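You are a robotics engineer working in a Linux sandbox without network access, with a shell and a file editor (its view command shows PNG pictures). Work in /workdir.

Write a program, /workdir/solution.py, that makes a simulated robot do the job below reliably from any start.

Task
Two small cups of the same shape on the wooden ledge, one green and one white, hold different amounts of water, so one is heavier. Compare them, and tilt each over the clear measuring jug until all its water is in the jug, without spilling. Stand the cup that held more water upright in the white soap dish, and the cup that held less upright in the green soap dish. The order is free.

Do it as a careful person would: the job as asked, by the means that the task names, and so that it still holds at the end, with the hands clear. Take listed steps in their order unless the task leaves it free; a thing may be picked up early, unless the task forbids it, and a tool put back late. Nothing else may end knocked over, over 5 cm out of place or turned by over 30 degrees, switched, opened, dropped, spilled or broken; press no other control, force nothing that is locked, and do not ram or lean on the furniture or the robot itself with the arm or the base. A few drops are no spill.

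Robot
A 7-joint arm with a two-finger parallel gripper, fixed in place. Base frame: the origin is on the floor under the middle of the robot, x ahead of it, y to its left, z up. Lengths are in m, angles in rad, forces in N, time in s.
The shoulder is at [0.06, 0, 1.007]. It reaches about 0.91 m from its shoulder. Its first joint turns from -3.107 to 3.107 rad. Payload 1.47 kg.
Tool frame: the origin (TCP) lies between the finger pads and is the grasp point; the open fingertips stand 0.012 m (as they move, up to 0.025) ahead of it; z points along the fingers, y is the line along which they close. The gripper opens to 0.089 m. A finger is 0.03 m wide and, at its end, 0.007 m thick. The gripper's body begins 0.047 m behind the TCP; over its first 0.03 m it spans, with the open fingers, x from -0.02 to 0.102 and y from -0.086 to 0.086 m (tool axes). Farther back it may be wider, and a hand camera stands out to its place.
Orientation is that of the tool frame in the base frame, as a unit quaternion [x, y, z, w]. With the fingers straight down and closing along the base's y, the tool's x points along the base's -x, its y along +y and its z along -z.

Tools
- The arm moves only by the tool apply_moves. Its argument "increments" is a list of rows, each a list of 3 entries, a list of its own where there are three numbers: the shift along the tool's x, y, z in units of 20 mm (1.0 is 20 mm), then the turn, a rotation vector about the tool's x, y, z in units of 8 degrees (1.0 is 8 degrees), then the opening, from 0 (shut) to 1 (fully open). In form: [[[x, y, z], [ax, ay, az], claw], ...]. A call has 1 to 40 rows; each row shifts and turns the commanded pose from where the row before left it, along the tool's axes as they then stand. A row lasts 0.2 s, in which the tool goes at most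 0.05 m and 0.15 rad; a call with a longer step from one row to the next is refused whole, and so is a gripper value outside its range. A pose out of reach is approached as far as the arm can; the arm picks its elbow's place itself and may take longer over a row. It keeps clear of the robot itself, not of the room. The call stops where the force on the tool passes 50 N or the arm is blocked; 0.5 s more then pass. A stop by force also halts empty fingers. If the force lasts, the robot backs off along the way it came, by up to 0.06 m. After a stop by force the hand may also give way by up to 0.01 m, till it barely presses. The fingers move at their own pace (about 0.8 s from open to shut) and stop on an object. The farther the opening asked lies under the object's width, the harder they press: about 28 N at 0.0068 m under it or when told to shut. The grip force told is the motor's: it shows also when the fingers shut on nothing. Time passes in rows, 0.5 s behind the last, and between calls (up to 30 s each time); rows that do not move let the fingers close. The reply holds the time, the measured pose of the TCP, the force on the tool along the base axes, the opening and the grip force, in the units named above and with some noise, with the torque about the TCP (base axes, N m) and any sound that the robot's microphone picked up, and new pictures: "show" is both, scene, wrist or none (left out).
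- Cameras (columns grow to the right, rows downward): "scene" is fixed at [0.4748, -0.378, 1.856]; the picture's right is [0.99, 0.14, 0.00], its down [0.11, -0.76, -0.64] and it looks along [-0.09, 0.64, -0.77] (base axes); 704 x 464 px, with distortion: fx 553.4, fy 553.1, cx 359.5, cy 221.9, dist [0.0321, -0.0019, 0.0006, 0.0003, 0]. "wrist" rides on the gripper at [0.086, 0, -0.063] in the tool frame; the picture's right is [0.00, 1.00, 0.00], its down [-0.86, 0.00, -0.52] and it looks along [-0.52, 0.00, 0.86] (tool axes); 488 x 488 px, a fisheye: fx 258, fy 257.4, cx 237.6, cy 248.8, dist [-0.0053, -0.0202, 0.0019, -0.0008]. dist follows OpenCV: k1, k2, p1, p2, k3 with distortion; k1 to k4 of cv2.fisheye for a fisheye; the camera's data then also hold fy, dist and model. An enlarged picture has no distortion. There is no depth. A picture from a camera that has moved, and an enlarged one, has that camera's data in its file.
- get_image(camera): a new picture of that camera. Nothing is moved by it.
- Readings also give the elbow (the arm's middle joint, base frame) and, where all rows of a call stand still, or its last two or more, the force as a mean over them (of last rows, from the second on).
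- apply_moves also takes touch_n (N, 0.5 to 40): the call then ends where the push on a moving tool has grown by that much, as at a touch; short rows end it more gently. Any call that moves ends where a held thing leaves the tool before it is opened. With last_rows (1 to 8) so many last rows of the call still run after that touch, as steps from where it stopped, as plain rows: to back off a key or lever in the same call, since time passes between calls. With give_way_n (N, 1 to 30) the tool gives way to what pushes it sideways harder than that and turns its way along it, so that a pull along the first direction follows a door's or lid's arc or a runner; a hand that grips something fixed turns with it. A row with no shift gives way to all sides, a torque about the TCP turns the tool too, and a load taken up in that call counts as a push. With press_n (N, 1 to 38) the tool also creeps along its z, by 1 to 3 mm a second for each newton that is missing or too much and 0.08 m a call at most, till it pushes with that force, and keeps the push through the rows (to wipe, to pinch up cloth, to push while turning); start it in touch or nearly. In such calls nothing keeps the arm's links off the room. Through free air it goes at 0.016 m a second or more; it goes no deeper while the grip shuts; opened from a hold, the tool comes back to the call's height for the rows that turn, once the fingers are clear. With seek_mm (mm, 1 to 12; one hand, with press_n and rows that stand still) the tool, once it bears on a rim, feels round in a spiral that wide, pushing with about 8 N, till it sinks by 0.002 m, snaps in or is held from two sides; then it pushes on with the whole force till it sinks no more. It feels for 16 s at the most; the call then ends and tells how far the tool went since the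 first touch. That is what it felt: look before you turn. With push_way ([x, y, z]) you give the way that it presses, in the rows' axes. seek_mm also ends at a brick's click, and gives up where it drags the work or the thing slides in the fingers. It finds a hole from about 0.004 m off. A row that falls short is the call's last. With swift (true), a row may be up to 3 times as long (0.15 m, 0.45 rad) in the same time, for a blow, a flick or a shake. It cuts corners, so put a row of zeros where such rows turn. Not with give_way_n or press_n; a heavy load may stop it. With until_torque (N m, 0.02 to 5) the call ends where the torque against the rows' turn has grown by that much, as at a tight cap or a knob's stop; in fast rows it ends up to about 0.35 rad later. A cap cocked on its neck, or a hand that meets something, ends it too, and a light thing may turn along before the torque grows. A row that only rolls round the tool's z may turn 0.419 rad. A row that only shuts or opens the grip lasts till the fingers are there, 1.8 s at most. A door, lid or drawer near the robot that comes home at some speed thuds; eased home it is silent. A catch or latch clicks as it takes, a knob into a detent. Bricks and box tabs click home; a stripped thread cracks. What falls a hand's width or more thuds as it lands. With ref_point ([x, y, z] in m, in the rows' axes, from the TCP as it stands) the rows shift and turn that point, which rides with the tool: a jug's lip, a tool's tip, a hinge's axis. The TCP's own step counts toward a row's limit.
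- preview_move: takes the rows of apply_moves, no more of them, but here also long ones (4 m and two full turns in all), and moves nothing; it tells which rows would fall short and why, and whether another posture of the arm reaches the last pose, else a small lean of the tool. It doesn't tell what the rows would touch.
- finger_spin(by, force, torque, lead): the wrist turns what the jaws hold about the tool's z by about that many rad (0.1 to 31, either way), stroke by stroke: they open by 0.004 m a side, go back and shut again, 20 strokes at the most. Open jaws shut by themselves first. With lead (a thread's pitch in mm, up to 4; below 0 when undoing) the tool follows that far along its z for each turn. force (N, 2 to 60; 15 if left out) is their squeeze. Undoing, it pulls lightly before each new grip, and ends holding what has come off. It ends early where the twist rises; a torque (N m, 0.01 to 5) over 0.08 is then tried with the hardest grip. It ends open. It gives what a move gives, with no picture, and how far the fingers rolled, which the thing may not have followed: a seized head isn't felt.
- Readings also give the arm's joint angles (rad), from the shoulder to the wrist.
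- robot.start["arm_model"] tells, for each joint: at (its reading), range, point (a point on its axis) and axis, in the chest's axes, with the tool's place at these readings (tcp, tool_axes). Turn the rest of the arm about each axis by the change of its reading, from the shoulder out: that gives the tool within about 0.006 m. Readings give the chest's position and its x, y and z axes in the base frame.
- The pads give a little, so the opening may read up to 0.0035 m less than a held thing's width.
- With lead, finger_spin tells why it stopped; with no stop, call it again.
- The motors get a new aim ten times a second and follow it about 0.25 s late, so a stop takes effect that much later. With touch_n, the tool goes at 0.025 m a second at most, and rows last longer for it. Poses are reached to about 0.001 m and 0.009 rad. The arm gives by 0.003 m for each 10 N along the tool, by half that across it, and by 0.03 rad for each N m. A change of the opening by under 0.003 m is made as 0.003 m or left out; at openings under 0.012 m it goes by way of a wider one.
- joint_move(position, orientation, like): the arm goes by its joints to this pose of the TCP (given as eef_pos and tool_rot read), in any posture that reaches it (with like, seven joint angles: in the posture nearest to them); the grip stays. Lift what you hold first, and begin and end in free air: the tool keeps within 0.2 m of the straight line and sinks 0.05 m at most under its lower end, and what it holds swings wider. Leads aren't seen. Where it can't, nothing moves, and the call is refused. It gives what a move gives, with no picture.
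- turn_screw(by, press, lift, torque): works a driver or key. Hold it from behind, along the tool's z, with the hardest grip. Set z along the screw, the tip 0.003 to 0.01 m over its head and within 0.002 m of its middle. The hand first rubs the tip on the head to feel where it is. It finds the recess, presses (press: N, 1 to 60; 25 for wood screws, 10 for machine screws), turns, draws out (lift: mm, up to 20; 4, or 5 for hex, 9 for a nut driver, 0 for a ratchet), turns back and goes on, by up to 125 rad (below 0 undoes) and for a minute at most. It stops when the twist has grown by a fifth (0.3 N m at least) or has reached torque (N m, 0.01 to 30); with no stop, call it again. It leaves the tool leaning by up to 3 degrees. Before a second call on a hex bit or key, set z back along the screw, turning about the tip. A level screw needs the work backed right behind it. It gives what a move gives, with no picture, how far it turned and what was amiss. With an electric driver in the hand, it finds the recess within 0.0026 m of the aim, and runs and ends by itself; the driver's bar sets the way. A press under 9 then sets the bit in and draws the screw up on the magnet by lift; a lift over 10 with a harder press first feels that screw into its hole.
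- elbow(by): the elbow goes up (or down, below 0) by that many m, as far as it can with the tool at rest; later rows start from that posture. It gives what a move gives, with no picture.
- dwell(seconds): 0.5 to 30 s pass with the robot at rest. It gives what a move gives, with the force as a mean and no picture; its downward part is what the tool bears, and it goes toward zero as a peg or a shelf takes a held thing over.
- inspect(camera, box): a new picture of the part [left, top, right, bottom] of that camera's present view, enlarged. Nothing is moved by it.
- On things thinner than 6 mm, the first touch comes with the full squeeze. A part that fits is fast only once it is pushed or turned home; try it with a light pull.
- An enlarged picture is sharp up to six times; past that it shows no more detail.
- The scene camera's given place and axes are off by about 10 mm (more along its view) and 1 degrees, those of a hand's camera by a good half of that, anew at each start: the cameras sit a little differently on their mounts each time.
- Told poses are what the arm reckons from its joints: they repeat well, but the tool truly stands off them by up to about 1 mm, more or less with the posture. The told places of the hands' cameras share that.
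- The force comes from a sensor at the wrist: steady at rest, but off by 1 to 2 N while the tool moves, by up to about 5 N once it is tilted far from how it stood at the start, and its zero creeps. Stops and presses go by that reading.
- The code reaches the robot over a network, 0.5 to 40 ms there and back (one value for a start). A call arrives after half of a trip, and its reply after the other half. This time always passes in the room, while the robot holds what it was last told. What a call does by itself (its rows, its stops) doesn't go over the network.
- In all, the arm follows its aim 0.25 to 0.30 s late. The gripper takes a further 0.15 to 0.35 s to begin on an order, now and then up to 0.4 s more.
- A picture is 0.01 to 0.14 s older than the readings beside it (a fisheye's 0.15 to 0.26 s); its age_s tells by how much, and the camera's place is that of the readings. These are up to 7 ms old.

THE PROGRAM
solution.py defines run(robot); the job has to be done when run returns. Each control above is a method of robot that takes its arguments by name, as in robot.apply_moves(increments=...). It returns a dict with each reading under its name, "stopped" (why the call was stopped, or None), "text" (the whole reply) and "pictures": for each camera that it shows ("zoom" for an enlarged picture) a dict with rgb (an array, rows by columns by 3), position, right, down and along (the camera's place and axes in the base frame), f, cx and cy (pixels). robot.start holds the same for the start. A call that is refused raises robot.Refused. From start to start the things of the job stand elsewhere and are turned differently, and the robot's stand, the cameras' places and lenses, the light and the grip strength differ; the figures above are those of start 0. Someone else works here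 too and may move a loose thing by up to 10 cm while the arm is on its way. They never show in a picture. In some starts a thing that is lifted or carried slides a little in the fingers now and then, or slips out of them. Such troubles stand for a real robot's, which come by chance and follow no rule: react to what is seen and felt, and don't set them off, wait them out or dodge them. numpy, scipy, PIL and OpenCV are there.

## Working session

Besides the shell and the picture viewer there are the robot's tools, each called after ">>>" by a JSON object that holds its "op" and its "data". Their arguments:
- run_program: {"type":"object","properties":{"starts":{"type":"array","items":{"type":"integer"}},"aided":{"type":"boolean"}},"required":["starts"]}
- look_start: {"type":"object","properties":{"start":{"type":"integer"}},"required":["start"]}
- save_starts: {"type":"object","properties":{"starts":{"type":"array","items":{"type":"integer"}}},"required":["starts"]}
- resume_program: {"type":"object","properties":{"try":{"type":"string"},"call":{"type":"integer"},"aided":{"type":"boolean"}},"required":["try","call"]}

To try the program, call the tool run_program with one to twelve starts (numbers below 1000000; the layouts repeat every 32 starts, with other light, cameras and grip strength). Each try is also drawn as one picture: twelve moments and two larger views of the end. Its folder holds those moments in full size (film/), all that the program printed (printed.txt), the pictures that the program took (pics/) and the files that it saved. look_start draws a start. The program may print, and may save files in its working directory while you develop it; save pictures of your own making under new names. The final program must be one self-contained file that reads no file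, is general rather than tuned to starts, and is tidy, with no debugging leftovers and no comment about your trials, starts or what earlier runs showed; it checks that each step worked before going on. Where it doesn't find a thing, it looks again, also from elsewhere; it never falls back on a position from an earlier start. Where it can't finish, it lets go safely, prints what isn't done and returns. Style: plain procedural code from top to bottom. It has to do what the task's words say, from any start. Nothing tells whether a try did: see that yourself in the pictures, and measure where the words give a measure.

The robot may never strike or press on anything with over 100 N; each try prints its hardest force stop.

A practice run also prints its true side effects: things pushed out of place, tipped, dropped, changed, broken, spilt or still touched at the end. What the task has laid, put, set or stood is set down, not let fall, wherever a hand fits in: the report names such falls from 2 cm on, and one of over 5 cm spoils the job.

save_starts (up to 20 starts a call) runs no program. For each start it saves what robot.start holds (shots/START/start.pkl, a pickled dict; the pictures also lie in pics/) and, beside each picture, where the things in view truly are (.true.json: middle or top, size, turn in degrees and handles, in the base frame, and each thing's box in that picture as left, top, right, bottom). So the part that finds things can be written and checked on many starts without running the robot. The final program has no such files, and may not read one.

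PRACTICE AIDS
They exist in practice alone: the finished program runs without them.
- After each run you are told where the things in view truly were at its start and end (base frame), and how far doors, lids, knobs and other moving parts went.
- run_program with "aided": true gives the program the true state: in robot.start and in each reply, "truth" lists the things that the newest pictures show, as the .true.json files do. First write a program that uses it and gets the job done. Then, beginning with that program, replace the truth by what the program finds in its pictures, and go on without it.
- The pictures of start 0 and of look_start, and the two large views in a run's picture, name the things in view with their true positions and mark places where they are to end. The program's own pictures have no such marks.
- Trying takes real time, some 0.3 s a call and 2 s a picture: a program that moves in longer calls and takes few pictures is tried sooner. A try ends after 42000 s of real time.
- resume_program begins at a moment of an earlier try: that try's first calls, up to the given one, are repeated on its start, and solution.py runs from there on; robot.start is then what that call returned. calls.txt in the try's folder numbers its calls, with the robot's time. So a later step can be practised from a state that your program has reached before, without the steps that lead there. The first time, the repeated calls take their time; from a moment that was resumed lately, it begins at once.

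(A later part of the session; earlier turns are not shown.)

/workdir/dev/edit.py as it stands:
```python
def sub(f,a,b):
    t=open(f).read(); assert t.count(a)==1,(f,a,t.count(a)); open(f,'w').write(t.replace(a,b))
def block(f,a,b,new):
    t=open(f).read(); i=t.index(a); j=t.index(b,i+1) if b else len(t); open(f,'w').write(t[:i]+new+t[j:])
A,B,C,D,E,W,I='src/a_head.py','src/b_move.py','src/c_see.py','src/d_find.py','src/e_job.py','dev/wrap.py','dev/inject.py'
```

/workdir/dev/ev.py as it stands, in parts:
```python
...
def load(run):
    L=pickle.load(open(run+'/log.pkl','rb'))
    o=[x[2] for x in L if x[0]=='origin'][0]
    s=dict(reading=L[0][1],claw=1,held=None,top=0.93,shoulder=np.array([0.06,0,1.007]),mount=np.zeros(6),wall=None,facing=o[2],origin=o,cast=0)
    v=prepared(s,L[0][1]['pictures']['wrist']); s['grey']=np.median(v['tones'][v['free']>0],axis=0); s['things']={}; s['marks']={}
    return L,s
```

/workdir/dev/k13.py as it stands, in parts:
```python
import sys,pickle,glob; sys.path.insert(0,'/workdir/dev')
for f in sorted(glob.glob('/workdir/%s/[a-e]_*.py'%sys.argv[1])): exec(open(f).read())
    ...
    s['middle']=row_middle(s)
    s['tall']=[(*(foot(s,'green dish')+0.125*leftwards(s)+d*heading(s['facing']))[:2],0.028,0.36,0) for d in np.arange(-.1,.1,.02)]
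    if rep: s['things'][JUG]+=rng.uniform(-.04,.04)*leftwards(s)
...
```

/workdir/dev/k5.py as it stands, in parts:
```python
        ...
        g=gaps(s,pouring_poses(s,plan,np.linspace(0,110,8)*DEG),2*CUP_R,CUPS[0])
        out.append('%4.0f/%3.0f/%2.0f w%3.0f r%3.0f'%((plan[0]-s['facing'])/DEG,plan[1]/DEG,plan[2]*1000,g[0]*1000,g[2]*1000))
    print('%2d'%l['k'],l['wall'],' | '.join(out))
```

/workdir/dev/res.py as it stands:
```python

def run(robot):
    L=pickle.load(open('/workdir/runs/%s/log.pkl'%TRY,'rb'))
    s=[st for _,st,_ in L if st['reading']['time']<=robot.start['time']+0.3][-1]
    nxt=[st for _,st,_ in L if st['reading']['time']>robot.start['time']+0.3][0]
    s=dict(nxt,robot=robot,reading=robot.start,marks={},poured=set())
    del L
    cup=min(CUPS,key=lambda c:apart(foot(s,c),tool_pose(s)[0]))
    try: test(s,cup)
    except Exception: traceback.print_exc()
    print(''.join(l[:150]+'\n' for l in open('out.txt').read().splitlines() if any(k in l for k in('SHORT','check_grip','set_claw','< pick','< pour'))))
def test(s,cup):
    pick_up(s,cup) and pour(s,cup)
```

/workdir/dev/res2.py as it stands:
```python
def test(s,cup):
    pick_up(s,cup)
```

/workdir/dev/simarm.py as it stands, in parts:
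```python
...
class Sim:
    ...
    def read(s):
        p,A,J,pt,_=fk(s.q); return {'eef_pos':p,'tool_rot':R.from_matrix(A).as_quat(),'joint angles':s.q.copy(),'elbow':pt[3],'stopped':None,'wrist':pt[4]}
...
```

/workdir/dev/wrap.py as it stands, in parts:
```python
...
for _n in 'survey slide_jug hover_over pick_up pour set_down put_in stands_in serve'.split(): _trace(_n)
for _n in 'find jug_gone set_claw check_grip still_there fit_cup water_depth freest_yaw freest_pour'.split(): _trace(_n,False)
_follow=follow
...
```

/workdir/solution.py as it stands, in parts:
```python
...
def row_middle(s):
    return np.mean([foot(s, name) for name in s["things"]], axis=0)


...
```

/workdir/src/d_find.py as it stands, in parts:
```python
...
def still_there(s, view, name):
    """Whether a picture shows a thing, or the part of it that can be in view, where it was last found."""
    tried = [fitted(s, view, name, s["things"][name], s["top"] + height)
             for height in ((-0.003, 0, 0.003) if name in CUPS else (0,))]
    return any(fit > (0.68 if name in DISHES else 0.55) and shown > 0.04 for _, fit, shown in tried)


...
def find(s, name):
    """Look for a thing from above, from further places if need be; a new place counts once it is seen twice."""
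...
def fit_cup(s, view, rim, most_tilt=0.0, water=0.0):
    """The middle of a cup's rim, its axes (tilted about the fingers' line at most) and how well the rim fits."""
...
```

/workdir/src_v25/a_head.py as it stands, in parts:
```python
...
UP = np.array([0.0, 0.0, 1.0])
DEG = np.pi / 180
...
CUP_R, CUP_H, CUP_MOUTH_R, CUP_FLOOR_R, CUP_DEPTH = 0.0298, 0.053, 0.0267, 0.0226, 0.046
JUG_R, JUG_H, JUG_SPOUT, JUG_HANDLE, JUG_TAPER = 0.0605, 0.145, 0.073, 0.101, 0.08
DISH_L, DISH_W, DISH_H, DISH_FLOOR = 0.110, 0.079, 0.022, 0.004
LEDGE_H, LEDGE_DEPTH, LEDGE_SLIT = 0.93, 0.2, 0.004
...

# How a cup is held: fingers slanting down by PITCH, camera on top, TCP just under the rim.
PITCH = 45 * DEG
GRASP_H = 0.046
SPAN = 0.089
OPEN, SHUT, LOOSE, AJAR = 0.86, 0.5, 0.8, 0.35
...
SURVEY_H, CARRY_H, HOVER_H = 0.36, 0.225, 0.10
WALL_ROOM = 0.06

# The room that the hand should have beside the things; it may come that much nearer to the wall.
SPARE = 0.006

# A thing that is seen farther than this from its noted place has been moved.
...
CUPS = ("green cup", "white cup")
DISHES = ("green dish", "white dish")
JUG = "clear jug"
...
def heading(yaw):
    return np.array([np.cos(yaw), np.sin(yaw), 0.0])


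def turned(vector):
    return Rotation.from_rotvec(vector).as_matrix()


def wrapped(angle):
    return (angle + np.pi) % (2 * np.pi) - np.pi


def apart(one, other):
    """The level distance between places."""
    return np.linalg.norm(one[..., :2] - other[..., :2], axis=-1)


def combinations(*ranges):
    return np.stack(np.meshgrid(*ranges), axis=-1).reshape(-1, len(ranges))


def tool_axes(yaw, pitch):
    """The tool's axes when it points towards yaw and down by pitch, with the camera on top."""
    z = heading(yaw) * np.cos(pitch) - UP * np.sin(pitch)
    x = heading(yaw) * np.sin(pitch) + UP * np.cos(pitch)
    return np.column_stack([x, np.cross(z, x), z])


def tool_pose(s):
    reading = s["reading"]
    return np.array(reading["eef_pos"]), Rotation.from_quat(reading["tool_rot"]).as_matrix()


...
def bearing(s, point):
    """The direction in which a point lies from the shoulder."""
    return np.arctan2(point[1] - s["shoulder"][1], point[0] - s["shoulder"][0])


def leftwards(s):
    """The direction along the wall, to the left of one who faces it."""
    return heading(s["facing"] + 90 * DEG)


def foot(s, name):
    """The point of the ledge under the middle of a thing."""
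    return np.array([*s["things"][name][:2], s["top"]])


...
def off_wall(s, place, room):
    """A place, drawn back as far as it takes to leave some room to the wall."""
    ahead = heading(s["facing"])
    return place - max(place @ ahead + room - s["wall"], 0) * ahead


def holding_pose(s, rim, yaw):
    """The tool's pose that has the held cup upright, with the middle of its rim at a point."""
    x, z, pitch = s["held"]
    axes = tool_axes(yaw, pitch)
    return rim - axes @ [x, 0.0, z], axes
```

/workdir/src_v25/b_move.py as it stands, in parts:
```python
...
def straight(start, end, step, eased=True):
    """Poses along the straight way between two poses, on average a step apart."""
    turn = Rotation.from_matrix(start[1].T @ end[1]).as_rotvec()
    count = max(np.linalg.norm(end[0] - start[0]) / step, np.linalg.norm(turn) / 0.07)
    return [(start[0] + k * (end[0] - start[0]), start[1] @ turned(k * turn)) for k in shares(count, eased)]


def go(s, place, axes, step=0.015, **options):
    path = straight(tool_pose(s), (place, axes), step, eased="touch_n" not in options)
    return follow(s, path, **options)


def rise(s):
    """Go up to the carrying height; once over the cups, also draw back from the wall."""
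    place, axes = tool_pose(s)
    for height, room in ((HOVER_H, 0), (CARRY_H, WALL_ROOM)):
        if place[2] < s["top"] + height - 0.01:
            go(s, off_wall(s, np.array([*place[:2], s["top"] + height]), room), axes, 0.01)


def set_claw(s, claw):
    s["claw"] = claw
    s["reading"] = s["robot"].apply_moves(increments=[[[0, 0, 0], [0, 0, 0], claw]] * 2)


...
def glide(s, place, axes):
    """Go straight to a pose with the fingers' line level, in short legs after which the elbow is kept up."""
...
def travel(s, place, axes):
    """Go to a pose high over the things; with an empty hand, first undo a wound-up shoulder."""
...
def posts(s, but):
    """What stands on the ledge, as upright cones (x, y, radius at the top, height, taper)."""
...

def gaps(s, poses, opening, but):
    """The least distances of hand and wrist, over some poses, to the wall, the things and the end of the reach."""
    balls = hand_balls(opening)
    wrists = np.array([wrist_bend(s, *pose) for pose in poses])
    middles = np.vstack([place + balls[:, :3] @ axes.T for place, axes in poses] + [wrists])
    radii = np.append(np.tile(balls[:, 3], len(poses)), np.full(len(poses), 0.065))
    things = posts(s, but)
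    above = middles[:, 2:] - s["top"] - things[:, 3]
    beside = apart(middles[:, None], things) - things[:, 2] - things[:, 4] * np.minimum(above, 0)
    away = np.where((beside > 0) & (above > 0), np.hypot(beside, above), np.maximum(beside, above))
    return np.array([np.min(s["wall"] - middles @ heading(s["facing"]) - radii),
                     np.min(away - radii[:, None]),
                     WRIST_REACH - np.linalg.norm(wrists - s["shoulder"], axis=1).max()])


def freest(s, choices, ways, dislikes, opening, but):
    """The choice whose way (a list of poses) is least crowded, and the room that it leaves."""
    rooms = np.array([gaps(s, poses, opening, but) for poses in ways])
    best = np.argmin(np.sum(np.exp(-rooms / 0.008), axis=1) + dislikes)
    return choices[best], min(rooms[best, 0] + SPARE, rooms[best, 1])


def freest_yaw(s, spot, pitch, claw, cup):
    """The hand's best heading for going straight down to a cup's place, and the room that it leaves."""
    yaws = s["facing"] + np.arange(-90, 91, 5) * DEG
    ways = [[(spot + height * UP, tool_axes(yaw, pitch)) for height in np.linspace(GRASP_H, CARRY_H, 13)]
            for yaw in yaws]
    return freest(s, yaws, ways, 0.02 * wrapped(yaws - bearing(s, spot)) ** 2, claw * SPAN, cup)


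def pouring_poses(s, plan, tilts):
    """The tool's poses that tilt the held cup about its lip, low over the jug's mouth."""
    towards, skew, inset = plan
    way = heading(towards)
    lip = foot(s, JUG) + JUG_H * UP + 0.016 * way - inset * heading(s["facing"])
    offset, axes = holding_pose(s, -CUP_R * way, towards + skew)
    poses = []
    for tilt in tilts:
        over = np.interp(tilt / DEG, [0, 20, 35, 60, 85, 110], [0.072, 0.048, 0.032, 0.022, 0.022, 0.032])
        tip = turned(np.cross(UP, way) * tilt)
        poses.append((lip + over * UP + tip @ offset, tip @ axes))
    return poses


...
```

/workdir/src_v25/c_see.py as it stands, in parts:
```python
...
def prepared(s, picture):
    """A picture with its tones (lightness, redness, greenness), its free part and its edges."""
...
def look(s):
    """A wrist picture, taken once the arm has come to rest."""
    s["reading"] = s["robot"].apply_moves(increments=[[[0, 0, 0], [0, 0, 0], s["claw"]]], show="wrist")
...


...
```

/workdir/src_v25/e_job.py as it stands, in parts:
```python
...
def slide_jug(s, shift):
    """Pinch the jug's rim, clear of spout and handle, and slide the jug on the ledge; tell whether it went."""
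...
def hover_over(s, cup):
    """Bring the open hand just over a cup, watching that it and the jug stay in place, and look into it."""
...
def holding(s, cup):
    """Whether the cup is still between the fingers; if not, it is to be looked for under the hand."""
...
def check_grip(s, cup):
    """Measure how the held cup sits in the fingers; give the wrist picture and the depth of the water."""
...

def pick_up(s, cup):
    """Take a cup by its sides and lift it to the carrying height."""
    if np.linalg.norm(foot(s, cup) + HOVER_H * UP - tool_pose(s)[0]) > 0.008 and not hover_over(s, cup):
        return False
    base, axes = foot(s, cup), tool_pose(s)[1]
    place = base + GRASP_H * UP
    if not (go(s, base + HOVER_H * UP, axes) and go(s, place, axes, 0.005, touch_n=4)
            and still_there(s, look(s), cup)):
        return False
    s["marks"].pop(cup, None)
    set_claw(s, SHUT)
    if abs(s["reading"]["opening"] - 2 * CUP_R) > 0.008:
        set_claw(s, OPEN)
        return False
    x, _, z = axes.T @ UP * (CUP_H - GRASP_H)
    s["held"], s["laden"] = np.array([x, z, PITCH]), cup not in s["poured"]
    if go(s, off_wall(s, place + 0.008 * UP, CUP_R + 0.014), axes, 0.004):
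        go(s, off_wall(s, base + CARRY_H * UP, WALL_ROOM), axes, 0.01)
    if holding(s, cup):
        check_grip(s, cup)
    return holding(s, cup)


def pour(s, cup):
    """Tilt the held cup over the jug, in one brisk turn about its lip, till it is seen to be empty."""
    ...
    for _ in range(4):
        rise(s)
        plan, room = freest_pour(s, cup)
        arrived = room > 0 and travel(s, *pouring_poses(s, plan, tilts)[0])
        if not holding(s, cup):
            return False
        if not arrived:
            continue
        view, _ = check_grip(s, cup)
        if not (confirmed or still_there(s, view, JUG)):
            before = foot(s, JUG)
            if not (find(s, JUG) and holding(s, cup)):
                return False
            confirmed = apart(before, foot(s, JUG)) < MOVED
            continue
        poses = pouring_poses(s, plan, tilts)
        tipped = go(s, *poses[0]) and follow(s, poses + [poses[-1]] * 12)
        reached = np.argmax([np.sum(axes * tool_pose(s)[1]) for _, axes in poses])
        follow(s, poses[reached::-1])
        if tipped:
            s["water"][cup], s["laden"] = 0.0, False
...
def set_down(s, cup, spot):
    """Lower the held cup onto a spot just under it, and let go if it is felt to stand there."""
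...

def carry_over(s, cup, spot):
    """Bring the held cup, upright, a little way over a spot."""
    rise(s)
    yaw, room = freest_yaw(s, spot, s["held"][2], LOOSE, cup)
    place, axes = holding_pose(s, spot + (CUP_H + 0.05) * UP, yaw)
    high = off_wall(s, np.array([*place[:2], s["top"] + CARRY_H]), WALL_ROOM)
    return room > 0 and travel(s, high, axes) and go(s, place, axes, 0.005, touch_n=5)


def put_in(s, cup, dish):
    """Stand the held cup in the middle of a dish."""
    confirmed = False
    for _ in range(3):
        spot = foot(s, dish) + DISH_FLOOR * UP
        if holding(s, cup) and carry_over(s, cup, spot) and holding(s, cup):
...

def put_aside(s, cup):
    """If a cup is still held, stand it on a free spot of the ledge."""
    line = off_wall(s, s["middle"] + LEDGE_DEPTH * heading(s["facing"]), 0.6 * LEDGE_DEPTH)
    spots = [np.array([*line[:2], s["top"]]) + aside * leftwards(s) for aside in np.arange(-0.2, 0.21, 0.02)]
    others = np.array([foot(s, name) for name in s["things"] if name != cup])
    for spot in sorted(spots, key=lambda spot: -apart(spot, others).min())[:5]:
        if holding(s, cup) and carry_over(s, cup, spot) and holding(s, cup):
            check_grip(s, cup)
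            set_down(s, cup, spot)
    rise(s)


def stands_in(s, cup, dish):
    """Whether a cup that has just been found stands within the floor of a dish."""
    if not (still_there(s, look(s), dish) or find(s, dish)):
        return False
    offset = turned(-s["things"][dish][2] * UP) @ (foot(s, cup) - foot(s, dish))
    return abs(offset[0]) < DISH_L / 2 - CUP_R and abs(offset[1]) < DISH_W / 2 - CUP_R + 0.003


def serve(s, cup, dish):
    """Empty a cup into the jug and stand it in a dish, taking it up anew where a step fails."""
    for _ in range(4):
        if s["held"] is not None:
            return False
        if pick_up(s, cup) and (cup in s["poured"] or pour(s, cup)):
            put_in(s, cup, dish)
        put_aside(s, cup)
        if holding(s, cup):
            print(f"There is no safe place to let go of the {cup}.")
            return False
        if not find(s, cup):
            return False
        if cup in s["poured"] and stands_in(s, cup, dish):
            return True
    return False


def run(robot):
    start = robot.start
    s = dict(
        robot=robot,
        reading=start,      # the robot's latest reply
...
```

>>> {"op": "resume_program", "data": {"try": "023_start47", "call": 45, "aided": true}}

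```text
start 47: the program ran to its end; ended at 133 s after 6 calls; force stops 0; side effects: something was spilt; picture: runs/032_start47/film.png
truly, at the start (base frame, m): candle cup middle [0.664, 0.278, 0.956], turned -169.0 degrees; measuring jug middle [0.513, 0.348, 1.002], turned 47.0 degrees; soap dish middle [0.746, 0.17, 0.941], turned 71.0 degrees; candle cup middle [0.465, 0.496, 0.956], turned 92.0 degrees; soap dish middle [0.303, 0.515, 0.941], turned -169.0 degrees; toilet roll middle [0.186, 0.602, 1.172], turned -25.0 degrees; toilet roll middle [0.189, 0.629, 1.075], turned 25.0 degrees; white hand towel middle [-0.022, 0.721, 1.317], its own corners [[-0.066, 0.668, 1.156], [-0.047, 0.676, 0.986], [-0.074, 0.799, 1.305], [-0.016, 0.721, 1.695]], 10% lying open
truly, at the end (base frame, m): candle cup middle [0.664, 0.278, 0.956], turned -169.0 degrees; measuring jug middle [0.513, 0.348, 1.002], turned 47.0 degrees; soap dish middle [0.746, 0.17, 0.941], turned 71.0 degrees; candle cup middle [0.444, 0.498, 0.957], turned 81.0 degrees; soap dish middle [0.303, 0.515, 0.941], turned -169.0 degrees; air freshener can middle [0.278, 0.675, 1.075], turned 105.0 degrees; toilet roll middle [0.189, 0.629, 1.075], turned 25.0 degrees; toilet roll middle [0.186, 0.602, 1.172], turned -25.0 degrees; toilet roll middle [0.176, 0.634, 0.978], turned -15.0 degrees; tall pillar candle middle [0.196, 0.749, 1.025], turned 45.0 degrees
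The white cup is no longer in the fingers.
   < set_claw (0.5) None [0.0581, 27.3, [-0.6, -0.2, 0.7]]
   SHORT 132.6 [   5.7    6.  -101.5] stopped in row 10: the held thing left the tool; the commanded pose is now the measured on 0.0448 [-0.6, 0.0, 0.
 < pick_up  False
```

```bash
cd /workdir && (cat src/*.py dev/wrap.py dev/res.py dev/res2.py; echo "TRY='025_start146'"; echo "GRASP_H=0.031") > solution.py
```

```text
(no output)
```

>>> {"op": "resume_program", "data": {"try": "025_start146", "call": 67, "aided": true}}

```text
start 146: the program ran to its end; ended at 163 s after 14 calls; force stops 0; side effects: spilled 12 ml or g; candle cup is still touched; candle cup was dropped, not set down; something was spilt; picture: runs/033_start146/film.png
truly, at the start (base frame, m): candle cup middle [0.491, 0.143, 0.956], turned -105.0 degrees; measuring jug middle [0.428, 0.293, 1.002], turned -154.0 degrees; soap dish middle [0.608, 0.099, 0.941], turned 45.0 degrees; candle cup middle [0.311, 0.417, 0.956], turned -72.0 degrees; soap dish middle [0.202, 0.455, 0.941], turned -137.0 degrees; toilet roll middle [0.091, 0.555, 1.172], turned -25.0 degrees; toilet roll middle [0.094, 0.582, 1.075], turned 25.0 degrees; white hand towel middle [-0.128, 0.685, 1.317], its own corners [[-0.172, 0.633, 1.156], [-0.153, 0.641, 0.986], [-0.18, 0.764, 1.305], [-0.122, 0.685, 1.695]], 10% lying open; air freshener can middle [0.183, 0.629, 1.075], turned 105.0 degrees; toilet roll middle [0.081, 0.588, 0.978], turned -15.0 degrees
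truly, at the end (base frame, m): candle cup middle [0.493, 0.144, 1.151], turned -109.0 degrees; measuring jug middle [0.428, 0.293, 1.002], turned -154.0 degrees; soap dish middle [0.608, 0.099, 0.941], turned 45.0 degrees; candle cup middle [0.268, 0.393, 0.956], turned -3.0 degrees; soap dish middle [0.199, 0.457, 0.941], turned -139.0 degrees; beige face flannel middle [0.723, -0.009, 0.933], its own corners [[0.852, -0.017, 0.933], [0.735, 0.116, 0.933], [0.601, 0.0, 0.933], [0.717, -0.133, 0.933]], 100% lying open
   < set_claw (0.5) None [0.0583, 27.4, [0.0, 0.9, 1.5]]
   < check_grip (green cup) ({},0.0235) held [ 17.3 -14. ] 44.7 TRUE tilt 2 pitch 44.7 [ 1.  -0.4  5.9]
 < pick_up  True
```

```bash
cd /workdir && grep -h "< hover_over" runs/02[2-5]*/out.txt | sed 's/.*top //; s/ wall.*//' | sort -n | awk '{a[NR]=$1} END{print NR,a[1],a[3],a[int(NR/2)],a[NR-2],a[NR]}'; cat dev/inject.py | head -60; cat dev/swap.py; grep -n "GRASP_H\|posts(\|freest_yaw(" src/*.py dev/simarm.py dev/k13.py
```

```text
116 0.9260 0.9262 0.9287 0.9311 0.9312

# ---- development: falsify the noted places, as if things had been moved
_rng=np.random.default_rng(0); _done={}
def _falsify(s,name,clear):
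    key=(name,tuple(clear))
    if key in _done: return
    _done[key]=1
    for _ in range(500):
        d=_rng.uniform(0.01,0.1)*heading(_rng.uniform(0,6.283)); p=foot(s,name)+d
        r={JUG:0.065}.get(name,0.055 if name in DISHES else 0.035)
        depth=s['wall']-p@heading(s['facing'])
        if not r+0.005<depth<0.2-r*0.8: continue
        ok=all(apart(p,np.array(t))>r+0.04 for t in s['tall'])
        for n in clear: ok&=apart(p,foot(s,n))>r+{JUG:0.08}.get(n,0.055 if n in DISHES else 0.035)
        if ok:
            s['things'][name]=s['things'][name]+d; _p('INJECT',name,d); return
_pour=pour
def pour(s,cup):
    _falsify(s,JUG,[n for n in s['things'] if n not in(cup,JUG)]); return _pour(s,cup)
_put_in=put_in
def put_in(s,cup,dish):
    _falsify(s,dish,[n for n in s['things'] if n not in(cup,dish)]); return _put_in(s,cup,dish)
_hover=hover_over
def hover_over(s,cup):
    if cup not in _done:
        _done[cup]=1; _falsify(s,cup,[n for n in s['things'] if n!=cup])
    return _hover(s,cup)
_run2=run
def run(robot):
    global _rng; _rng=np.random.default_rng(int(robot.start['pictures']['wrist']['rgb'].sum())); _run2(robot)

_compare=compare
def compare(s):
    r=_compare(s); return r and r[::-1]
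src/a_head.py:21:GRASP_H = 0.046
src/b_move.py:123:def posts(s, but):
src/b_move.py:139:    things = posts(s, but)
src/b_move.py:155:def freest_yaw(s, spot, pitch, claw, cup):
src/b_move.py:158:    ways = [[(spot + height * UP, tool_axes(yaw, pitch)) for height in np.linspace(GRASP_H, CARRY_H, 13)]
src/e_job.py:35:            tight = abs(offset) < 0.18 and freest_yaw(s, foot(s, name), PITCH, OPEN, cup)[1] < SPARE
src/e_job.py:66:        yaw, room = freest_yaw(s, base, PITCH, OPEN, cup)
src/e_job.py:118:    place = base + GRASP_H * UP
src/e_job.py:127:    x, _, z = axes.T @ UP * (CUP_H - GRASP_H)
src/e_job.py:186:    yaw, room = freest_yaw(s, spot, s["held"][2], LOOSE, cup)
dev/k13.py:27:        rise(s); ax=tool_axes(freest_yaw(s,foot(s,n),PITCH,OPEN,cup)[0],PITCH)
dev/k13.py:31:        ok&=down(cup,cup,GRASP_H); s['held']=np.array([.005,-.005,PITCH]); rise(s)
```

```bash
cd /workdir && python3 - <<'E'
import sys; sys.path.insert(0,'/workdir/dev')
from edit import *
sub(A,'''# How a cup is held: fingers slanting down by PITCH, camera on top, TCP just under the rim.
PITCH = 45 * DEG
GRASP_H = 0.046
''','''# How a cup is held: fingers slanting down by PITCH, camera on top, the TCP so high over the cup's foot.
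# The low grip is the safer one; with the high grip the fingertips clear the rim of a dish.
PITCH = 45 * DEG
LOW_GRIP, HIGH_GRIP = 0.032, 0.046
''')
sub(A,'''WALL_ROOM = 0.06
''','''WALL_ROOM = 0.06

# How high a cup is held over a spot before it is set down, and on a short way that is free.
LIFT = 0.042
''')

block(B,'def posts(s, but):','def gaps(','''def posts(s, but, height):
    """What stands higher than a height over the ledge, as upright cones (x, y, radius at the top, height, taper)."""
    cup = [(0, 0, CUP_R, CUP_H + DISH_FLOOR, 0)]
    dish = [(x, y, 0.02, DISH_H, 0) for x in np.linspace(0.02 - DISH_L / 2, DISH_L / 2 - 0.02, 5)
            for y in (0.02 - DISH_W / 2, 0, DISH_W / 2 - 0.02) if height < DISH_H]
    jug = [(0, 0, JUG_R, JUG_H, JUG_TAPER), (0.014 - JUG_SPOUT, 0, 0.015, JUG_H, 0.3)]
    jug += [(reach, 0, 0.015, JUG_H - 0.008, 0) for reach in (JUG_R + 0.008, JUG_HANDLE - 0.012)]
    cones = [(*(foot(s, name) + turned(pose[2] * UP) @ [x, y, 0])[:2], *shape)
             for name, pose in s["things"].items() if name != but
             for x, y, *shape in (cup if name in CUPS else dish if name in DISHES else jug)]
    return np.array(cones + s["tall"])


''')
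sub(B,'''    things = posts(s, but)
''','''    things = posts(s, but, np.min(middles[:, 2] - radii) - s["top"])
''')
block(B,'def freest_yaw(','def pouring_poses(','''def freest_yaw(s, place, pitch, claw, cup):
    """The hand's best heading for going straight down to a place, and the room that it leaves."""
    yaws = s["facing"] + np.arange(-90, 91, 5) * DEG
    points = np.linspace(place, [*place[:2], s["top"] + CARRY_H], 13)
    ways = [[(point, tool_axes(yaw, pitch)) for point in points] for yaw in yaws]
    return freest(s, yaws, ways, 0.02 * wrapped(yaws - bearing(s, place)) ** 2, claw * SPAN, cup)


''')
E
cat > dev/m3.py <<'E'
import pickle,glob,time
exec(''.join(open(f).read() for f in sorted(glob.glob('src/*.py'))))
L=pickle.load(open('dev/layouts.pkl','rb'))
for x in L:
    s=dict(x,top=0.93,tall=[],shoulder=np.array([.06,0,1.007]))
    out=[]
    t=time.process_time()
    for c in CUPS:
        for h in (HIGH_GRIP,LOW_GRIP):
            y,r=freest_yaw(s,foot(s,c)+h*UP,PITCH,OPEN,c); out.append('%4.0f %5.1f'%((y-s['facing'])/DEG,r*1000))
    print(x['k'],' | '.join(out),round(time.process_time()-t,2))
E
python3 dev/m3.py
```

```text
0    0  43.9 |   -5  35.4 |  -25  28.4 |  -55  27.5 0.15
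1  -15  54.3 |  -45  24.0 |  -50  39.3 |  -45  34.5 0.15
2   15  30.0 |   85  21.9 |  -55  38.0 |  -55  37.7 0.15
3   40  10.5 |   40  10.7 |  -70  21.9 |  -70  21.9 0.15
4   30  34.6 |   60  22.8 |  -30  34.0 |  -65  21.0 0.15
5   15  18.0 |   15  17.9 |    0   9.6 |    0   9.6 0.15
6  -10  35.4 |   70  20.3 |  -30  11.7 |  -30  11.7 0.15
7   20  14.7 |   20  14.7 |    5  56.7 |   35  38.1 0.15
8   40  36.1 |   15  26.5 |    0   1.3 |    0   1.3 0.15
9   40  29.1 |   55  17.7 |  -40  41.5 |  -40  24.9 0.15
10   10  41.1 |    0  28.8 |  -45  38.9 |  -15  23.8 0.15
11   60  30.3 |   45  18.9 |  -10  54.6 |  -60  22.8 0.15
12   25  41.5 |   55  17.9 |    0  14.2 |    0  14.2 0.15
13   50  29.4 |   15  19.2 |  -45  32.3 |  -65  26.1 0.15
14   -5  39.1 |  -10  36.3 |  -65  18.7 |  -65  18.7 0.15
15   10  20.7 |   10  20.7 |    5   7.3 |   10   7.2 0.15
16    0  45.6 |  -10  32.2 |  -55  36.6 |  -55  36.3 0.15
17   10  39.9 |   10  26.1 |  -50  35.9 |  -50  26.0 0.15
18  -10  46.1 |  -25  27.1 |   -5  47.6 |  -45  22.8 0.15
19   -5  49.2 |  -20  34.1 |  -65  32.3 |  -55  25.6 0.15
```

```bash
cd /workdir && cat > dev/m4.py <<'E'
import pickle,glob,time
src=''.join(open(f).read() for f in sorted(glob.glob('src/*.py')))
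L=pickle.load(open('dev/layouts.pkl','rb'))
res={}
for w in ('0.02','0.06','0.15'):
    exec(src.replace('0.02 * wrapped(yaws',w+' * wrapped(yaws'))
    for x in L:
        s=dict(x,top=0.93,tall=[],shoulder=np.array([.06,0,1.007]))
        for n,h,c in (('green cup',LOW_GRIP,0),('white cup',LOW_GRIP,1),('white dish',HIGH_GRIP+.004,0),('green dish',HIGH_GRIP+.004,1)):
            y,r=freest_yaw(s,foot(s,n)+h*UP,PITCH,OPEN,CUPS[c]); res.setdefault((x['k'],n),[]).append('%3.0f/%2.0f'%((y-s['facing'])/DEG,r*1000))
for x in L: print('%2d'%x['k'],' | '.join(' '.join(v) for (k,n),v in res.items() if k==x['k']))
E
python3 dev/m4.py; cat dev/k13.py
```

```text
 0  -5/35 -10/34 -10/34 | -55/28 -50/25 -20/17 | -35/73 -40/71 -40/71 |  10/61  15/57  20/54
 1 -45/24 -45/24 -40/24 | -45/35 -40/32 -30/25 | -35/71 -40/69 -40/69 |  10/58  15/54  20/51
 2  85/22  80/20  60/11 | -55/38 -45/30 -35/24 | -25/55 -45/49 -40/47 |   5/38  10/37  10/37
 3  40/11  40/11  40/11 | -70/22 -70/22 -65/18 | -35/73 -40/71 -40/71 |  25/116  25/116  25/116
 4  60/23  -5/17  -5/17 | -65/21 -65/21 -55/17 | -35/71 -40/69 -40/69 |  20/80  20/80  20/80
 5  15/18  15/18  15/18 |   0/10   0/10   0/10 | -15/70 -15/70 -15/70 |  45/102  45/102  45/102
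 6  70/20 -35/13 -35/13 | -30/12 -30/12 -30/12 | -35/82 -35/82 -35/82 |  20/96  20/96  20/96
 7  20/15  20/15  20/15 |  35/38  30/37  20/32 | -40/67 -40/67 -40/67 |  10/52  10/52  15/49
 8  15/26  15/26  15/26 |   0/ 1   0/ 1   0/ 1 | -15/76 -20/73 -20/73 |  40/81  40/81  40/81
 9  55/18  55/18  35/12 | -40/25 -40/25 -35/23 | -15/57 -25/51 -30/48 |  25/100  25/100  25/100
10   0/29   0/29  -5/26 | -15/24 -15/24 -15/24 | -40/66 -40/66 -40/66 |  15/99  15/99  15/99
11  45/19  40/18  20/15 | -60/23 -60/23 -35/16 | -20/52 -25/49 -30/46 |  20/105  20/105  20/105
12  55/18  50/17  35/13 |   0/14   0/14   0/14 |  -5/38 -10/37 -10/37 |  20/78  20/78  20/78
13  15/19  15/19  15/19 | -65/26 -35/23 -35/23 |  -5/38 -10/38 -15/34 |  10/64  10/64  10/64
14 -10/36 -10/36 -10/36 | -65/19 -65/19 -60/15 | -20/57 -30/51 -30/51 |  10/52  10/52  15/48
15  10/21  10/21  10/21 |  10/ 7  10/ 7  10/ 7 |  -5/40 -10/39 -10/39 |  20/101  20/101  20/101
16 -10/32 -10/32 -15/30 | -55/36 -25/25 -20/24 | -10/41 -10/41 -15/37 |  25/91  25/91  25/91
17  10/26  10/26 -15/24 | -50/26 -50/26 -20/17 | -40/109 -40/109 -40/109 |  20/72  20/72  20/72
18 -25/27 -25/27 -25/27 | -45/23 -40/22 -35/19 | -35/71 -35/71 -35/71 |  30/109  30/109  30/109
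19 -20/34 -20/34 -20/34 | -55/26 -55/26 -45/20 | -20/54 -25/50 -30/48 |  20/103  20/103  20/103
import sys,pickle,glob; sys.path.insert(0,'/workdir/dev')
for f in sorted(glob.glob('/workdir/%s/[a-e]_*.py'%sys.argv[1])): exec(open(f).read())
import simarm as SA
np.set_printoptions(precision=2,suppress=True,linewidth=200)
LAY=pickle.load(open('/workdir/dev/layouts.pkl','rb')); HELD=int(sys.argv[2])
def swivel(q):
    pt=SA.fk(q)[3]; w=pt[4]-pt[0]; w/=np.linalg.norm(w); e=pt[3]-pt[0]; a=np.cross(w,e); b=np.cross(w,UP)
    return np.degrees(np.arccos(np.clip(a@b/np.linalg.norm(a)/np.linalg.norm(b),-1,1))),pt[3][2]
res=[]; PH={}
import traceback
_f=follow
def follow(s,path,**o):
    r=s['robot']; n=len(r.tr); q0=r.q.copy(); y0=tool_angles(s,tool_pose(s)[1])[0]; ok=_f(s,path,**o); who=traceback.extract_stack()[-2].name
    m=max(swivel(q)[0] for q in r.tr[n::2]); PH.setdefault(who,[]).append(m)
    if (m>60 or abs(r.q[2])>1.5>abs(q0[2]) or abs(q0[2])>1.5) and len(sys.argv)>3: print(s['k'],who,'%.0f->%.0f'%(swivel(q0)[0],m),'yaw %.0f %.0f'%((y0-s['facing'])/DEG,(tool_angles(s,tool_pose(s)[1])[0]-s['facing'])/DEG),q0,r.q)
    return ok
for l in LAY:
  for rep in range(2):
    rng=np.random.default_rng(l['k']*10+rep)
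    r=SA.Sim([l['facing'],-0.2,0,1.3,0,1.7,0])
    s=dict(l,top=0.93,things={k:v.copy() for k,v in l['things'].items()},shoulder=np.array([.06,0,1.007]),tall=[],held=None,laden=False,claw=1,robot=r,reading=r.read())
    s['middle']=row_middle(s)
    s['tall']=[(*(foot(s,'green dish')+0.125*leftwards(s)+d*heading(s['facing']))[:2],0.028,0.36,0) for d in np.arange(-.1,.1,.02)]
    if rep: s['things'][JUG]+=rng.uniform(-.04,.04)*leftwards(s)
    ok=travel(s,*lookout(s,JUG,foot(s,JUG)))
    def down(n,cup,h):
        rise(s); ax=tool_axes(freest_yaw(s,foot(s,n),PITCH,OPEN,cup)[0],PITCH)
        return travel(s,off_wall(s,foot(s,n)+CARRY_H*UP,WALL_ROOM),ax)&go(s,foot(s,n)+h*UP,ax,0.03)
    ok&=down(CUPS[0],CUPS[0],HOVER_H)
    for cup,dish in zip(CUPS[::-1],DISHES):
        ok&=down(cup,cup,GRASP_H); s['held']=np.array([.005,-.005,PITCH]); rise(s)
        for i in range(1+HELD):
            if i: ok&=travel(s,*lookout(s,JUG,foot(s,JUG)))
            P=pouring_poses(s,freest_pour(s,cup)[0],np.linspace(0,108,19)*DEG); ok&=travel(s,*P[0])
        ok&=follow(s,P+P[::-1]); ok&=down(dish,cup,0.1)
        if HELD:
            rise(s); ok&=travel(s,*lookout(s,dish,foot(s,dish))); ok&=travel(s,*lookout(s,JUG,foot(s,JUG))); ok&=down(dish,cup,0.1)
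        s['held']=None; s['things'][cup][:2]=s['things'][dish][:2]; rise(s); ok&=travel(s,*lookout(s,cup,foot(s,cup)))
    S=np.array([swivel(q) for q in r.tr[::3]]); Q=np.array(r.tr)
    res.append((S[:,0].max(),S[:,1].min(),np.abs(Q[:,2]).max(),Q[:,1].max(),r.ne,r.nj,len(Q)*.2,ok))
res=np.array(res); print(sys.argv[1:],'swivel, elbow z, |j3|, j2, elbows, unwinds, time, ok')
for p in(0,50,90,100): print(p,np.percentile(res,p,axis=0))
print('wound',np.sum(res[:,2]>1.57),'fail',np.sum(res[:,-1]==0),'of',len(res))
print({k:np.percentile(v,[50,90,99,100]).round() for k,v in PH.items()})
```

```bash
cd /workdir && python3 - <<'E'
import sys; sys.path.insert(0,'/workdir/dev')
from edit import *
sub(B,'0.02 * wrapped(yaws - bearing(s, place)) ** 2, claw * SPAN, cup)\n','''0.1 * wrapped(yaws - bearing(s, place)) ** 2, claw * SPAN, cup)


def freest_grip(s, cup):
    """The grip for a cup (low while it holds water, if there is room), the hand's heading and the room left."""
    for grip in (HIGH_GRIP,) if cup in s["poured"] else (LOW_GRIP, HIGH_GRIP):
        yaw, room = freest_yaw(s, foot(s, cup) + grip * UP, PITCH, OPEN, cup)
        if room > SPARE / 2:
            break
    return grip, yaw, room


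def free_spots(s, cup):
    """Spots of the ledge with room for the held cup, near to where it stood; the best first."""
    back = off_wall(s, s["middle"] + LEDGE_DEPTH * heading(s["facing"]), 0)
    offsets = combinations(np.arange(-0.2, 0.21, 0.015), np.arange(-0.135, -0.05, 0.015))
    spots = np.array([*back[:2], s["top"]]) + offsets @ [leftwards(s), heading(s["facing"])]
    things = posts(s, cup, 0)
    rooms = np.min(apart(spots[:, None], things) - things[:, 2], axis=1) - CUP_R
    order = np.argsort(0.1 * apart(spots, foot(s, cup)) - np.minimum(rooms, 0.04))
    return spots[order[rooms[order] > SPARE]]


def level_way(s, cup, place, axes):
    """Whether the straight way to a pose is about level, and free for the hand and the cup in it."""
    way, things = straight(tool_pose(s), (place, axes), 0.005), posts(s, cup, DISH_H)
    rooms = [np.min(apart(point, things) - things[:, 2]) - CUP_R for point, _ in way]
    return abs(place[2] - way[0][0][2]) < 0.02 and min(*rooms, *gaps(s, way, 2 * CUP_R, cup)) > SPARE
''')
sub(E,'''            tight = abs(offset) < 0.18 and freest_yaw(s, foot(s, name), PITCH, OPEN, cup)[1] < SPARE
            if not (tight and slide_jug(s, np.copysign(0.035, offset) * leftwards(s))):
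''','''            tight = freest_yaw(s, foot(s, name) + HIGH_GRIP * UP, PITCH, OPEN, cup)[1] < SPARE
            if not (tight and abs(offset) < 0.18 and slide_jug(s, np.copysign(0.035, offset) * leftwards(s))):
''')
sub(E,'''        yaw, room = freest_yaw(s, base, PITCH, OPEN, cup)
''','''        s["grip"], yaw, room = freest_grip(s, cup)
''')
block(E,'def pick_up(','def pour(','''def hangs_low(s):
    """Whether the held cup has slid so far down that its rim lies under the TCP."""
    x, z, pitch = s["held"]
    return x * np.cos(pitch) - z * np.sin(pitch) < -0.004


def pick_up(s, cup):
    """Take a cup by its sides and lift it, over the jug's height if it holds water; tell whether it sits well."""
    if np.linalg.norm(foot(s, cup) + HOVER_H * UP - tool_pose(s)[0]) > 0.008 and not hover_over(s, cup):
        return False
    base, axes = foot(s, cup), tool_pose(s)[1]
    place = base + s["grip"] * UP
    if not (go(s, base + HOVER_H * UP, axes) and go(s, place, axes, 0.005, touch_n=4)
            and still_there(s, look(s), cup)):
        return False
    s["marks"].pop(cup, None)
    set_claw(s, SHUT)
    if abs(s["reading"]["opening"] - 2 * CUP_R) > 0.008:
        set_claw(s, OPEN)
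        return False
    x, _, z = axes.T @ UP * (CUP_H - s["grip"])
    s["held"], s["laden"] = np.array([x, z, PITCH]), cup not in s["poured"]
    if go(s, off_wall(s, place + 0.008 * UP, CUP_R + 0.014), axes, 0.004):
        go(s, off_wall(s, base + CARRY_H * UP if s["laden"] else place + LIFT * UP, WALL_ROOM), axes, 0.01)
    if holding(s, cup):
        check_grip(s, cup)
    return holding(s, cup) and not hangs_low(s)


''')
sub(E,'''        view, _ = check_grip(s, cup)
        if not (confirmed or still_there(s, view, JUG)):
''','''        view, _ = check_grip(s, cup)
        if hangs_low(s):
            return False
        if not (confirmed or still_there(s, view, JUG)):
''')
block(E,'def carry_over(','def put_in(','''def carry_over(s, cup, spot):
    """Bring the held cup, upright, a little way over a spot: straight there if it can, else over the things."""
    yaw, room = freest_yaw(s, spot + s["grip"] * UP, s["held"][2], LOOSE, cup)
    place, axes = holding_pose(s, spot + (CUP_H + LIFT) * UP, yaw)
    if room <= 0:
        return False
    if level_way(s, cup, place, axes):
        return glide(s, place, axes)
    rise(s)
    high = off_wall(s, np.array([*place[:2], s["top"] + CARRY_H]), WALL_ROOM)
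    return travel(s, high, axes) and go(s, place, axes, 0.005, touch_n=5)


''')
block(E,'def put_aside(','def stands_in(','''def put_aside(s, cup):
    """If a cup is still held, stand it on a free spot of the ledge."""
    for spot in free_spots(s, cup)[:12]:
        if holding(s, cup) and carry_over(s, cup, spot) and holding(s, cup):
            check_grip(s, cup)
            set_down(s, cup, spot)
    rise(s)


''')
block(E,'def serve(','def run(','''def serve(s, cup, dish):
    """Empty a cup into the jug, then take it by its top and stand it in a dish; what fails is begun anew."""
    for _ in range(6):
        if s["held"] is not None:
            return False
        if pick_up(s, cup):
            if cup in s["poured"]:
                put_in(s, cup, dish)
            else:
                pour(s, cup)
        put_aside(s, cup)
        if holding(s, cup):
            print(f"There is no safe place to let go of the {cup}.")
            return False
        if not find(s, cup):
            return False
        if cup in s["poured"] and stands_in(s, cup, dish):
            return True
    return False


''')
sub(E,'''        held=None,  ''','''        grip=HIGH_GRIP,     # the grip that is chosen for the cup under the hand or in it
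        held=None,  ''')
sub(W,"freest_yaw freest_pour'.split()","freest_yaw freest_pour level_way'.split()")
E
cat > dev/m5.py <<'E'
# wide against narrow search, on all logged grip checks
import pickle,glob,sys,time
src=''.join(open(f).read() for f in sorted(glob.glob('src/*.py'))); exec(src)
old={}; exec(''.join(open(f).read() for f in sorted(glob.glob('src_v25/*.py'))),old)
n=0;T=0
for d in sorted(glob.glob('runs/%s_start*'%sys.argv[1])):
    try: L=pickle.load(open(d+'/log.pkl','rb'))
    except Exception: continue
    for who,s,pic in L:
        if 'check_grip' in who and 'close_up' in who:
            place,axes=tool_pose(s); rim=place+axes@[s['held'][0],0,s['held'][1]]
            v=prepared(s,pic); cup=max(CUPS,key=lambda c:(c=='green cup')==(np.median(v['tones'][150:-150,150:-150,2])-s['grey'][2]>0.15))
            t=time.process_time(); a=fit_cup(s,v,rim,24*DEG,s['water'][cup]); T+=time.process_time()-t
            b=old['fit_cup'](s,v,rim,24*DEG,s['water'][cup]); n+=1
            if np.abs(a[0]-b[0]).max()>0.001: print(d,s['reading']['time'],cup,((a[0]-rim)*1000).round(1),round(a[2],2),((b[0]-rim)*1000).round(1),round(b[2],2),flush=True)
print(n,T/n)
E
python3 dev/m5.py '02[2-8]'
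```

```text
runs/023_start47 287.5 white cup [ -5.1   2.8 -38.8] 0.25 [-8.2  3.6 10.5] 0.27
338 1.2299705468520712
```

```bash
cd /workdir && cat > dev/m6.py <<'E'
import pickle,glob,time
exec(''.join(open(f).read() for f in sorted(glob.glob('src/*.py'))))
L=pickle.load(open('dev/layouts.pkl','rb'))
for x in L:
    out=[]
    for c,d in zip(CUPS,DISHES[::-1]):
        s=dict(x,top=0.93,tall=[],shoulder=np.array([.06,0,1.007]),poured={c},things={k:v.copy() for k,v in x['things'].items()})
        s['middle']=row_middle(s)
        sp=free_spots(s,c); mv=apart(sp[0],foot(s,c)); r0=freest_yaw(s,sp[0]+LOW_GRIP*UP,PITCH,LOOSE,c)[1]
        s['things'][c][:2]=sp[0][:2]
        g,y,r=freest_grip(s,c); s['held']=np.array([.005,-.005,PITCH])
        s['reading']=dict(eef_pos=foot(s,c)+(g+LIFT)*UP,tool_rot=Rotation.from_matrix(tool_axes(y,PITCH)).as_quat())
        spot=foot(s,d)+DISH_FLOOR*UP; y2,_=freest_yaw(s,spot+g*UP,PITCH,LOOSE,c)
        out.append('n %3d moved %3.0f room %3.0f %3.0f yaw %3.0f->%3.0f way %3.0f %s'%(len(sp),mv*1000,r0*1000,r*1000,(y-s['facing'])/DEG,(y2-s['facing'])/DEG,apart(spot,sp[0])*1000,level_way(s,c,*holding_pose(s,spot+(CUP_H+LIFT)*UP,y2))))
    print('%2d'%x['k'],' | '.join(out))
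E
python3 dev/m6.py; cat src/*.py dev/wrap.py > solution.py
```

```text
 0 n  49 moved  11 room  34  34 yaw   0->-40 way 137 True | n  56 moved   5 room  18  28 yaw -25-> 20 way 129 True
 1 n  35 moved  29 room  21  35 yaw  -5->-40 way 114 True | n  58 moved   6 room  21  28 yaw -35-> 20 way 134 True
 2 n  68 moved  20 room  15  15 yaw  20->-40 way 107 True | n  67 moved  34 room  27  25 yaw -20-> 10 way 179 True
 3 n  33 moved  19 room  22  18 yaw  30->-40 way 129 True | n  47 moved  24 room  20  18 yaw -25-> 25 way 154 True
 4 n  37 moved  15 room  17  25 yaw  30->-40 way 125 True | n  44 moved  22 room  20  18 yaw -35-> 20 way 123 True
 5 n  70 moved  10 room  25  29 yaw  20->-15 way 132 True | n  62 moved  29 room  23  36 yaw   5-> 45 way 129 True
 6 n  40 moved  22 room  18  24 yaw  15->-35 way 109 True | n  47 moved  19 room  25  25 yaw -25-> 20 way 131 True
 7 n  65 moved  13 room  22  20 yaw  30->-40 way 134 True | n  67 moved   6 room  33  50 yaw  10-> 15 way 122 True
 8 n  67 moved   8 room  25  35 yaw  15->-20 way 116 True | n  42 moved  37 room  25  24 yaw -20-> 40 way 150 True
 9 n  44 moved  19 room  20  19 yaw  40->-30 way 109 True | n  54 moved   8 room  24  29 yaw -35-> 25 way 127 True
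10 n  71 moved  28 room  29  30 yaw  15->-40 way 127 True | n  65 moved  79 room  17  20 yaw -60-> 15 way 139 True
11 n  39 moved  26 room  13  13 yaw  30->-30 way 119 True | n  45 moved  14 room  26  40 yaw -10-> 20 way 118 True
12 n  67 moved  10 room  19  28 yaw  20->-10 way 117 True | n  51 moved  24 room  28  31 yaw -10-> 20 way 133 True
13 n  38 moved  16 room  20  26 yaw  10->-10 way 112 True | n  21 moved  12 room  18  31 yaw -35-> 10 way 110 True
14 n  32 moved  32 room  15  27 yaw  20->-30 way 125 True | n  55 moved  18 room  23  21 yaw -25-> 15 way 138 True
15 n  66 moved  18 room  24  27 yaw  10->-10 way 127 True | n  59 moved  30 room  23  22 yaw -30-> 20 way 148 True
16 n  67 moved  16 room  24  37 yaw   0->-10 way 127 True | n  81 moved   2 room  25  25 yaw -20-> 25 way 153 True
17 n  47 moved   7 room  24  36 yaw  -5->-40 way 134 True | n  50 moved   8 room  24  24 yaw -40-> 20 way 122 True
18 n  46 moved  26 room  24  38 yaw   0->-35 way 117 True | n  67 moved   7 room  21  41 yaw  -5-> 30 way 122 True
19 n  36 moved  47 room  17  24 yaw  10->-30 way 117 True | n  70 moved   4 room  20  23 yaw -45-> 20 way 151 True
```

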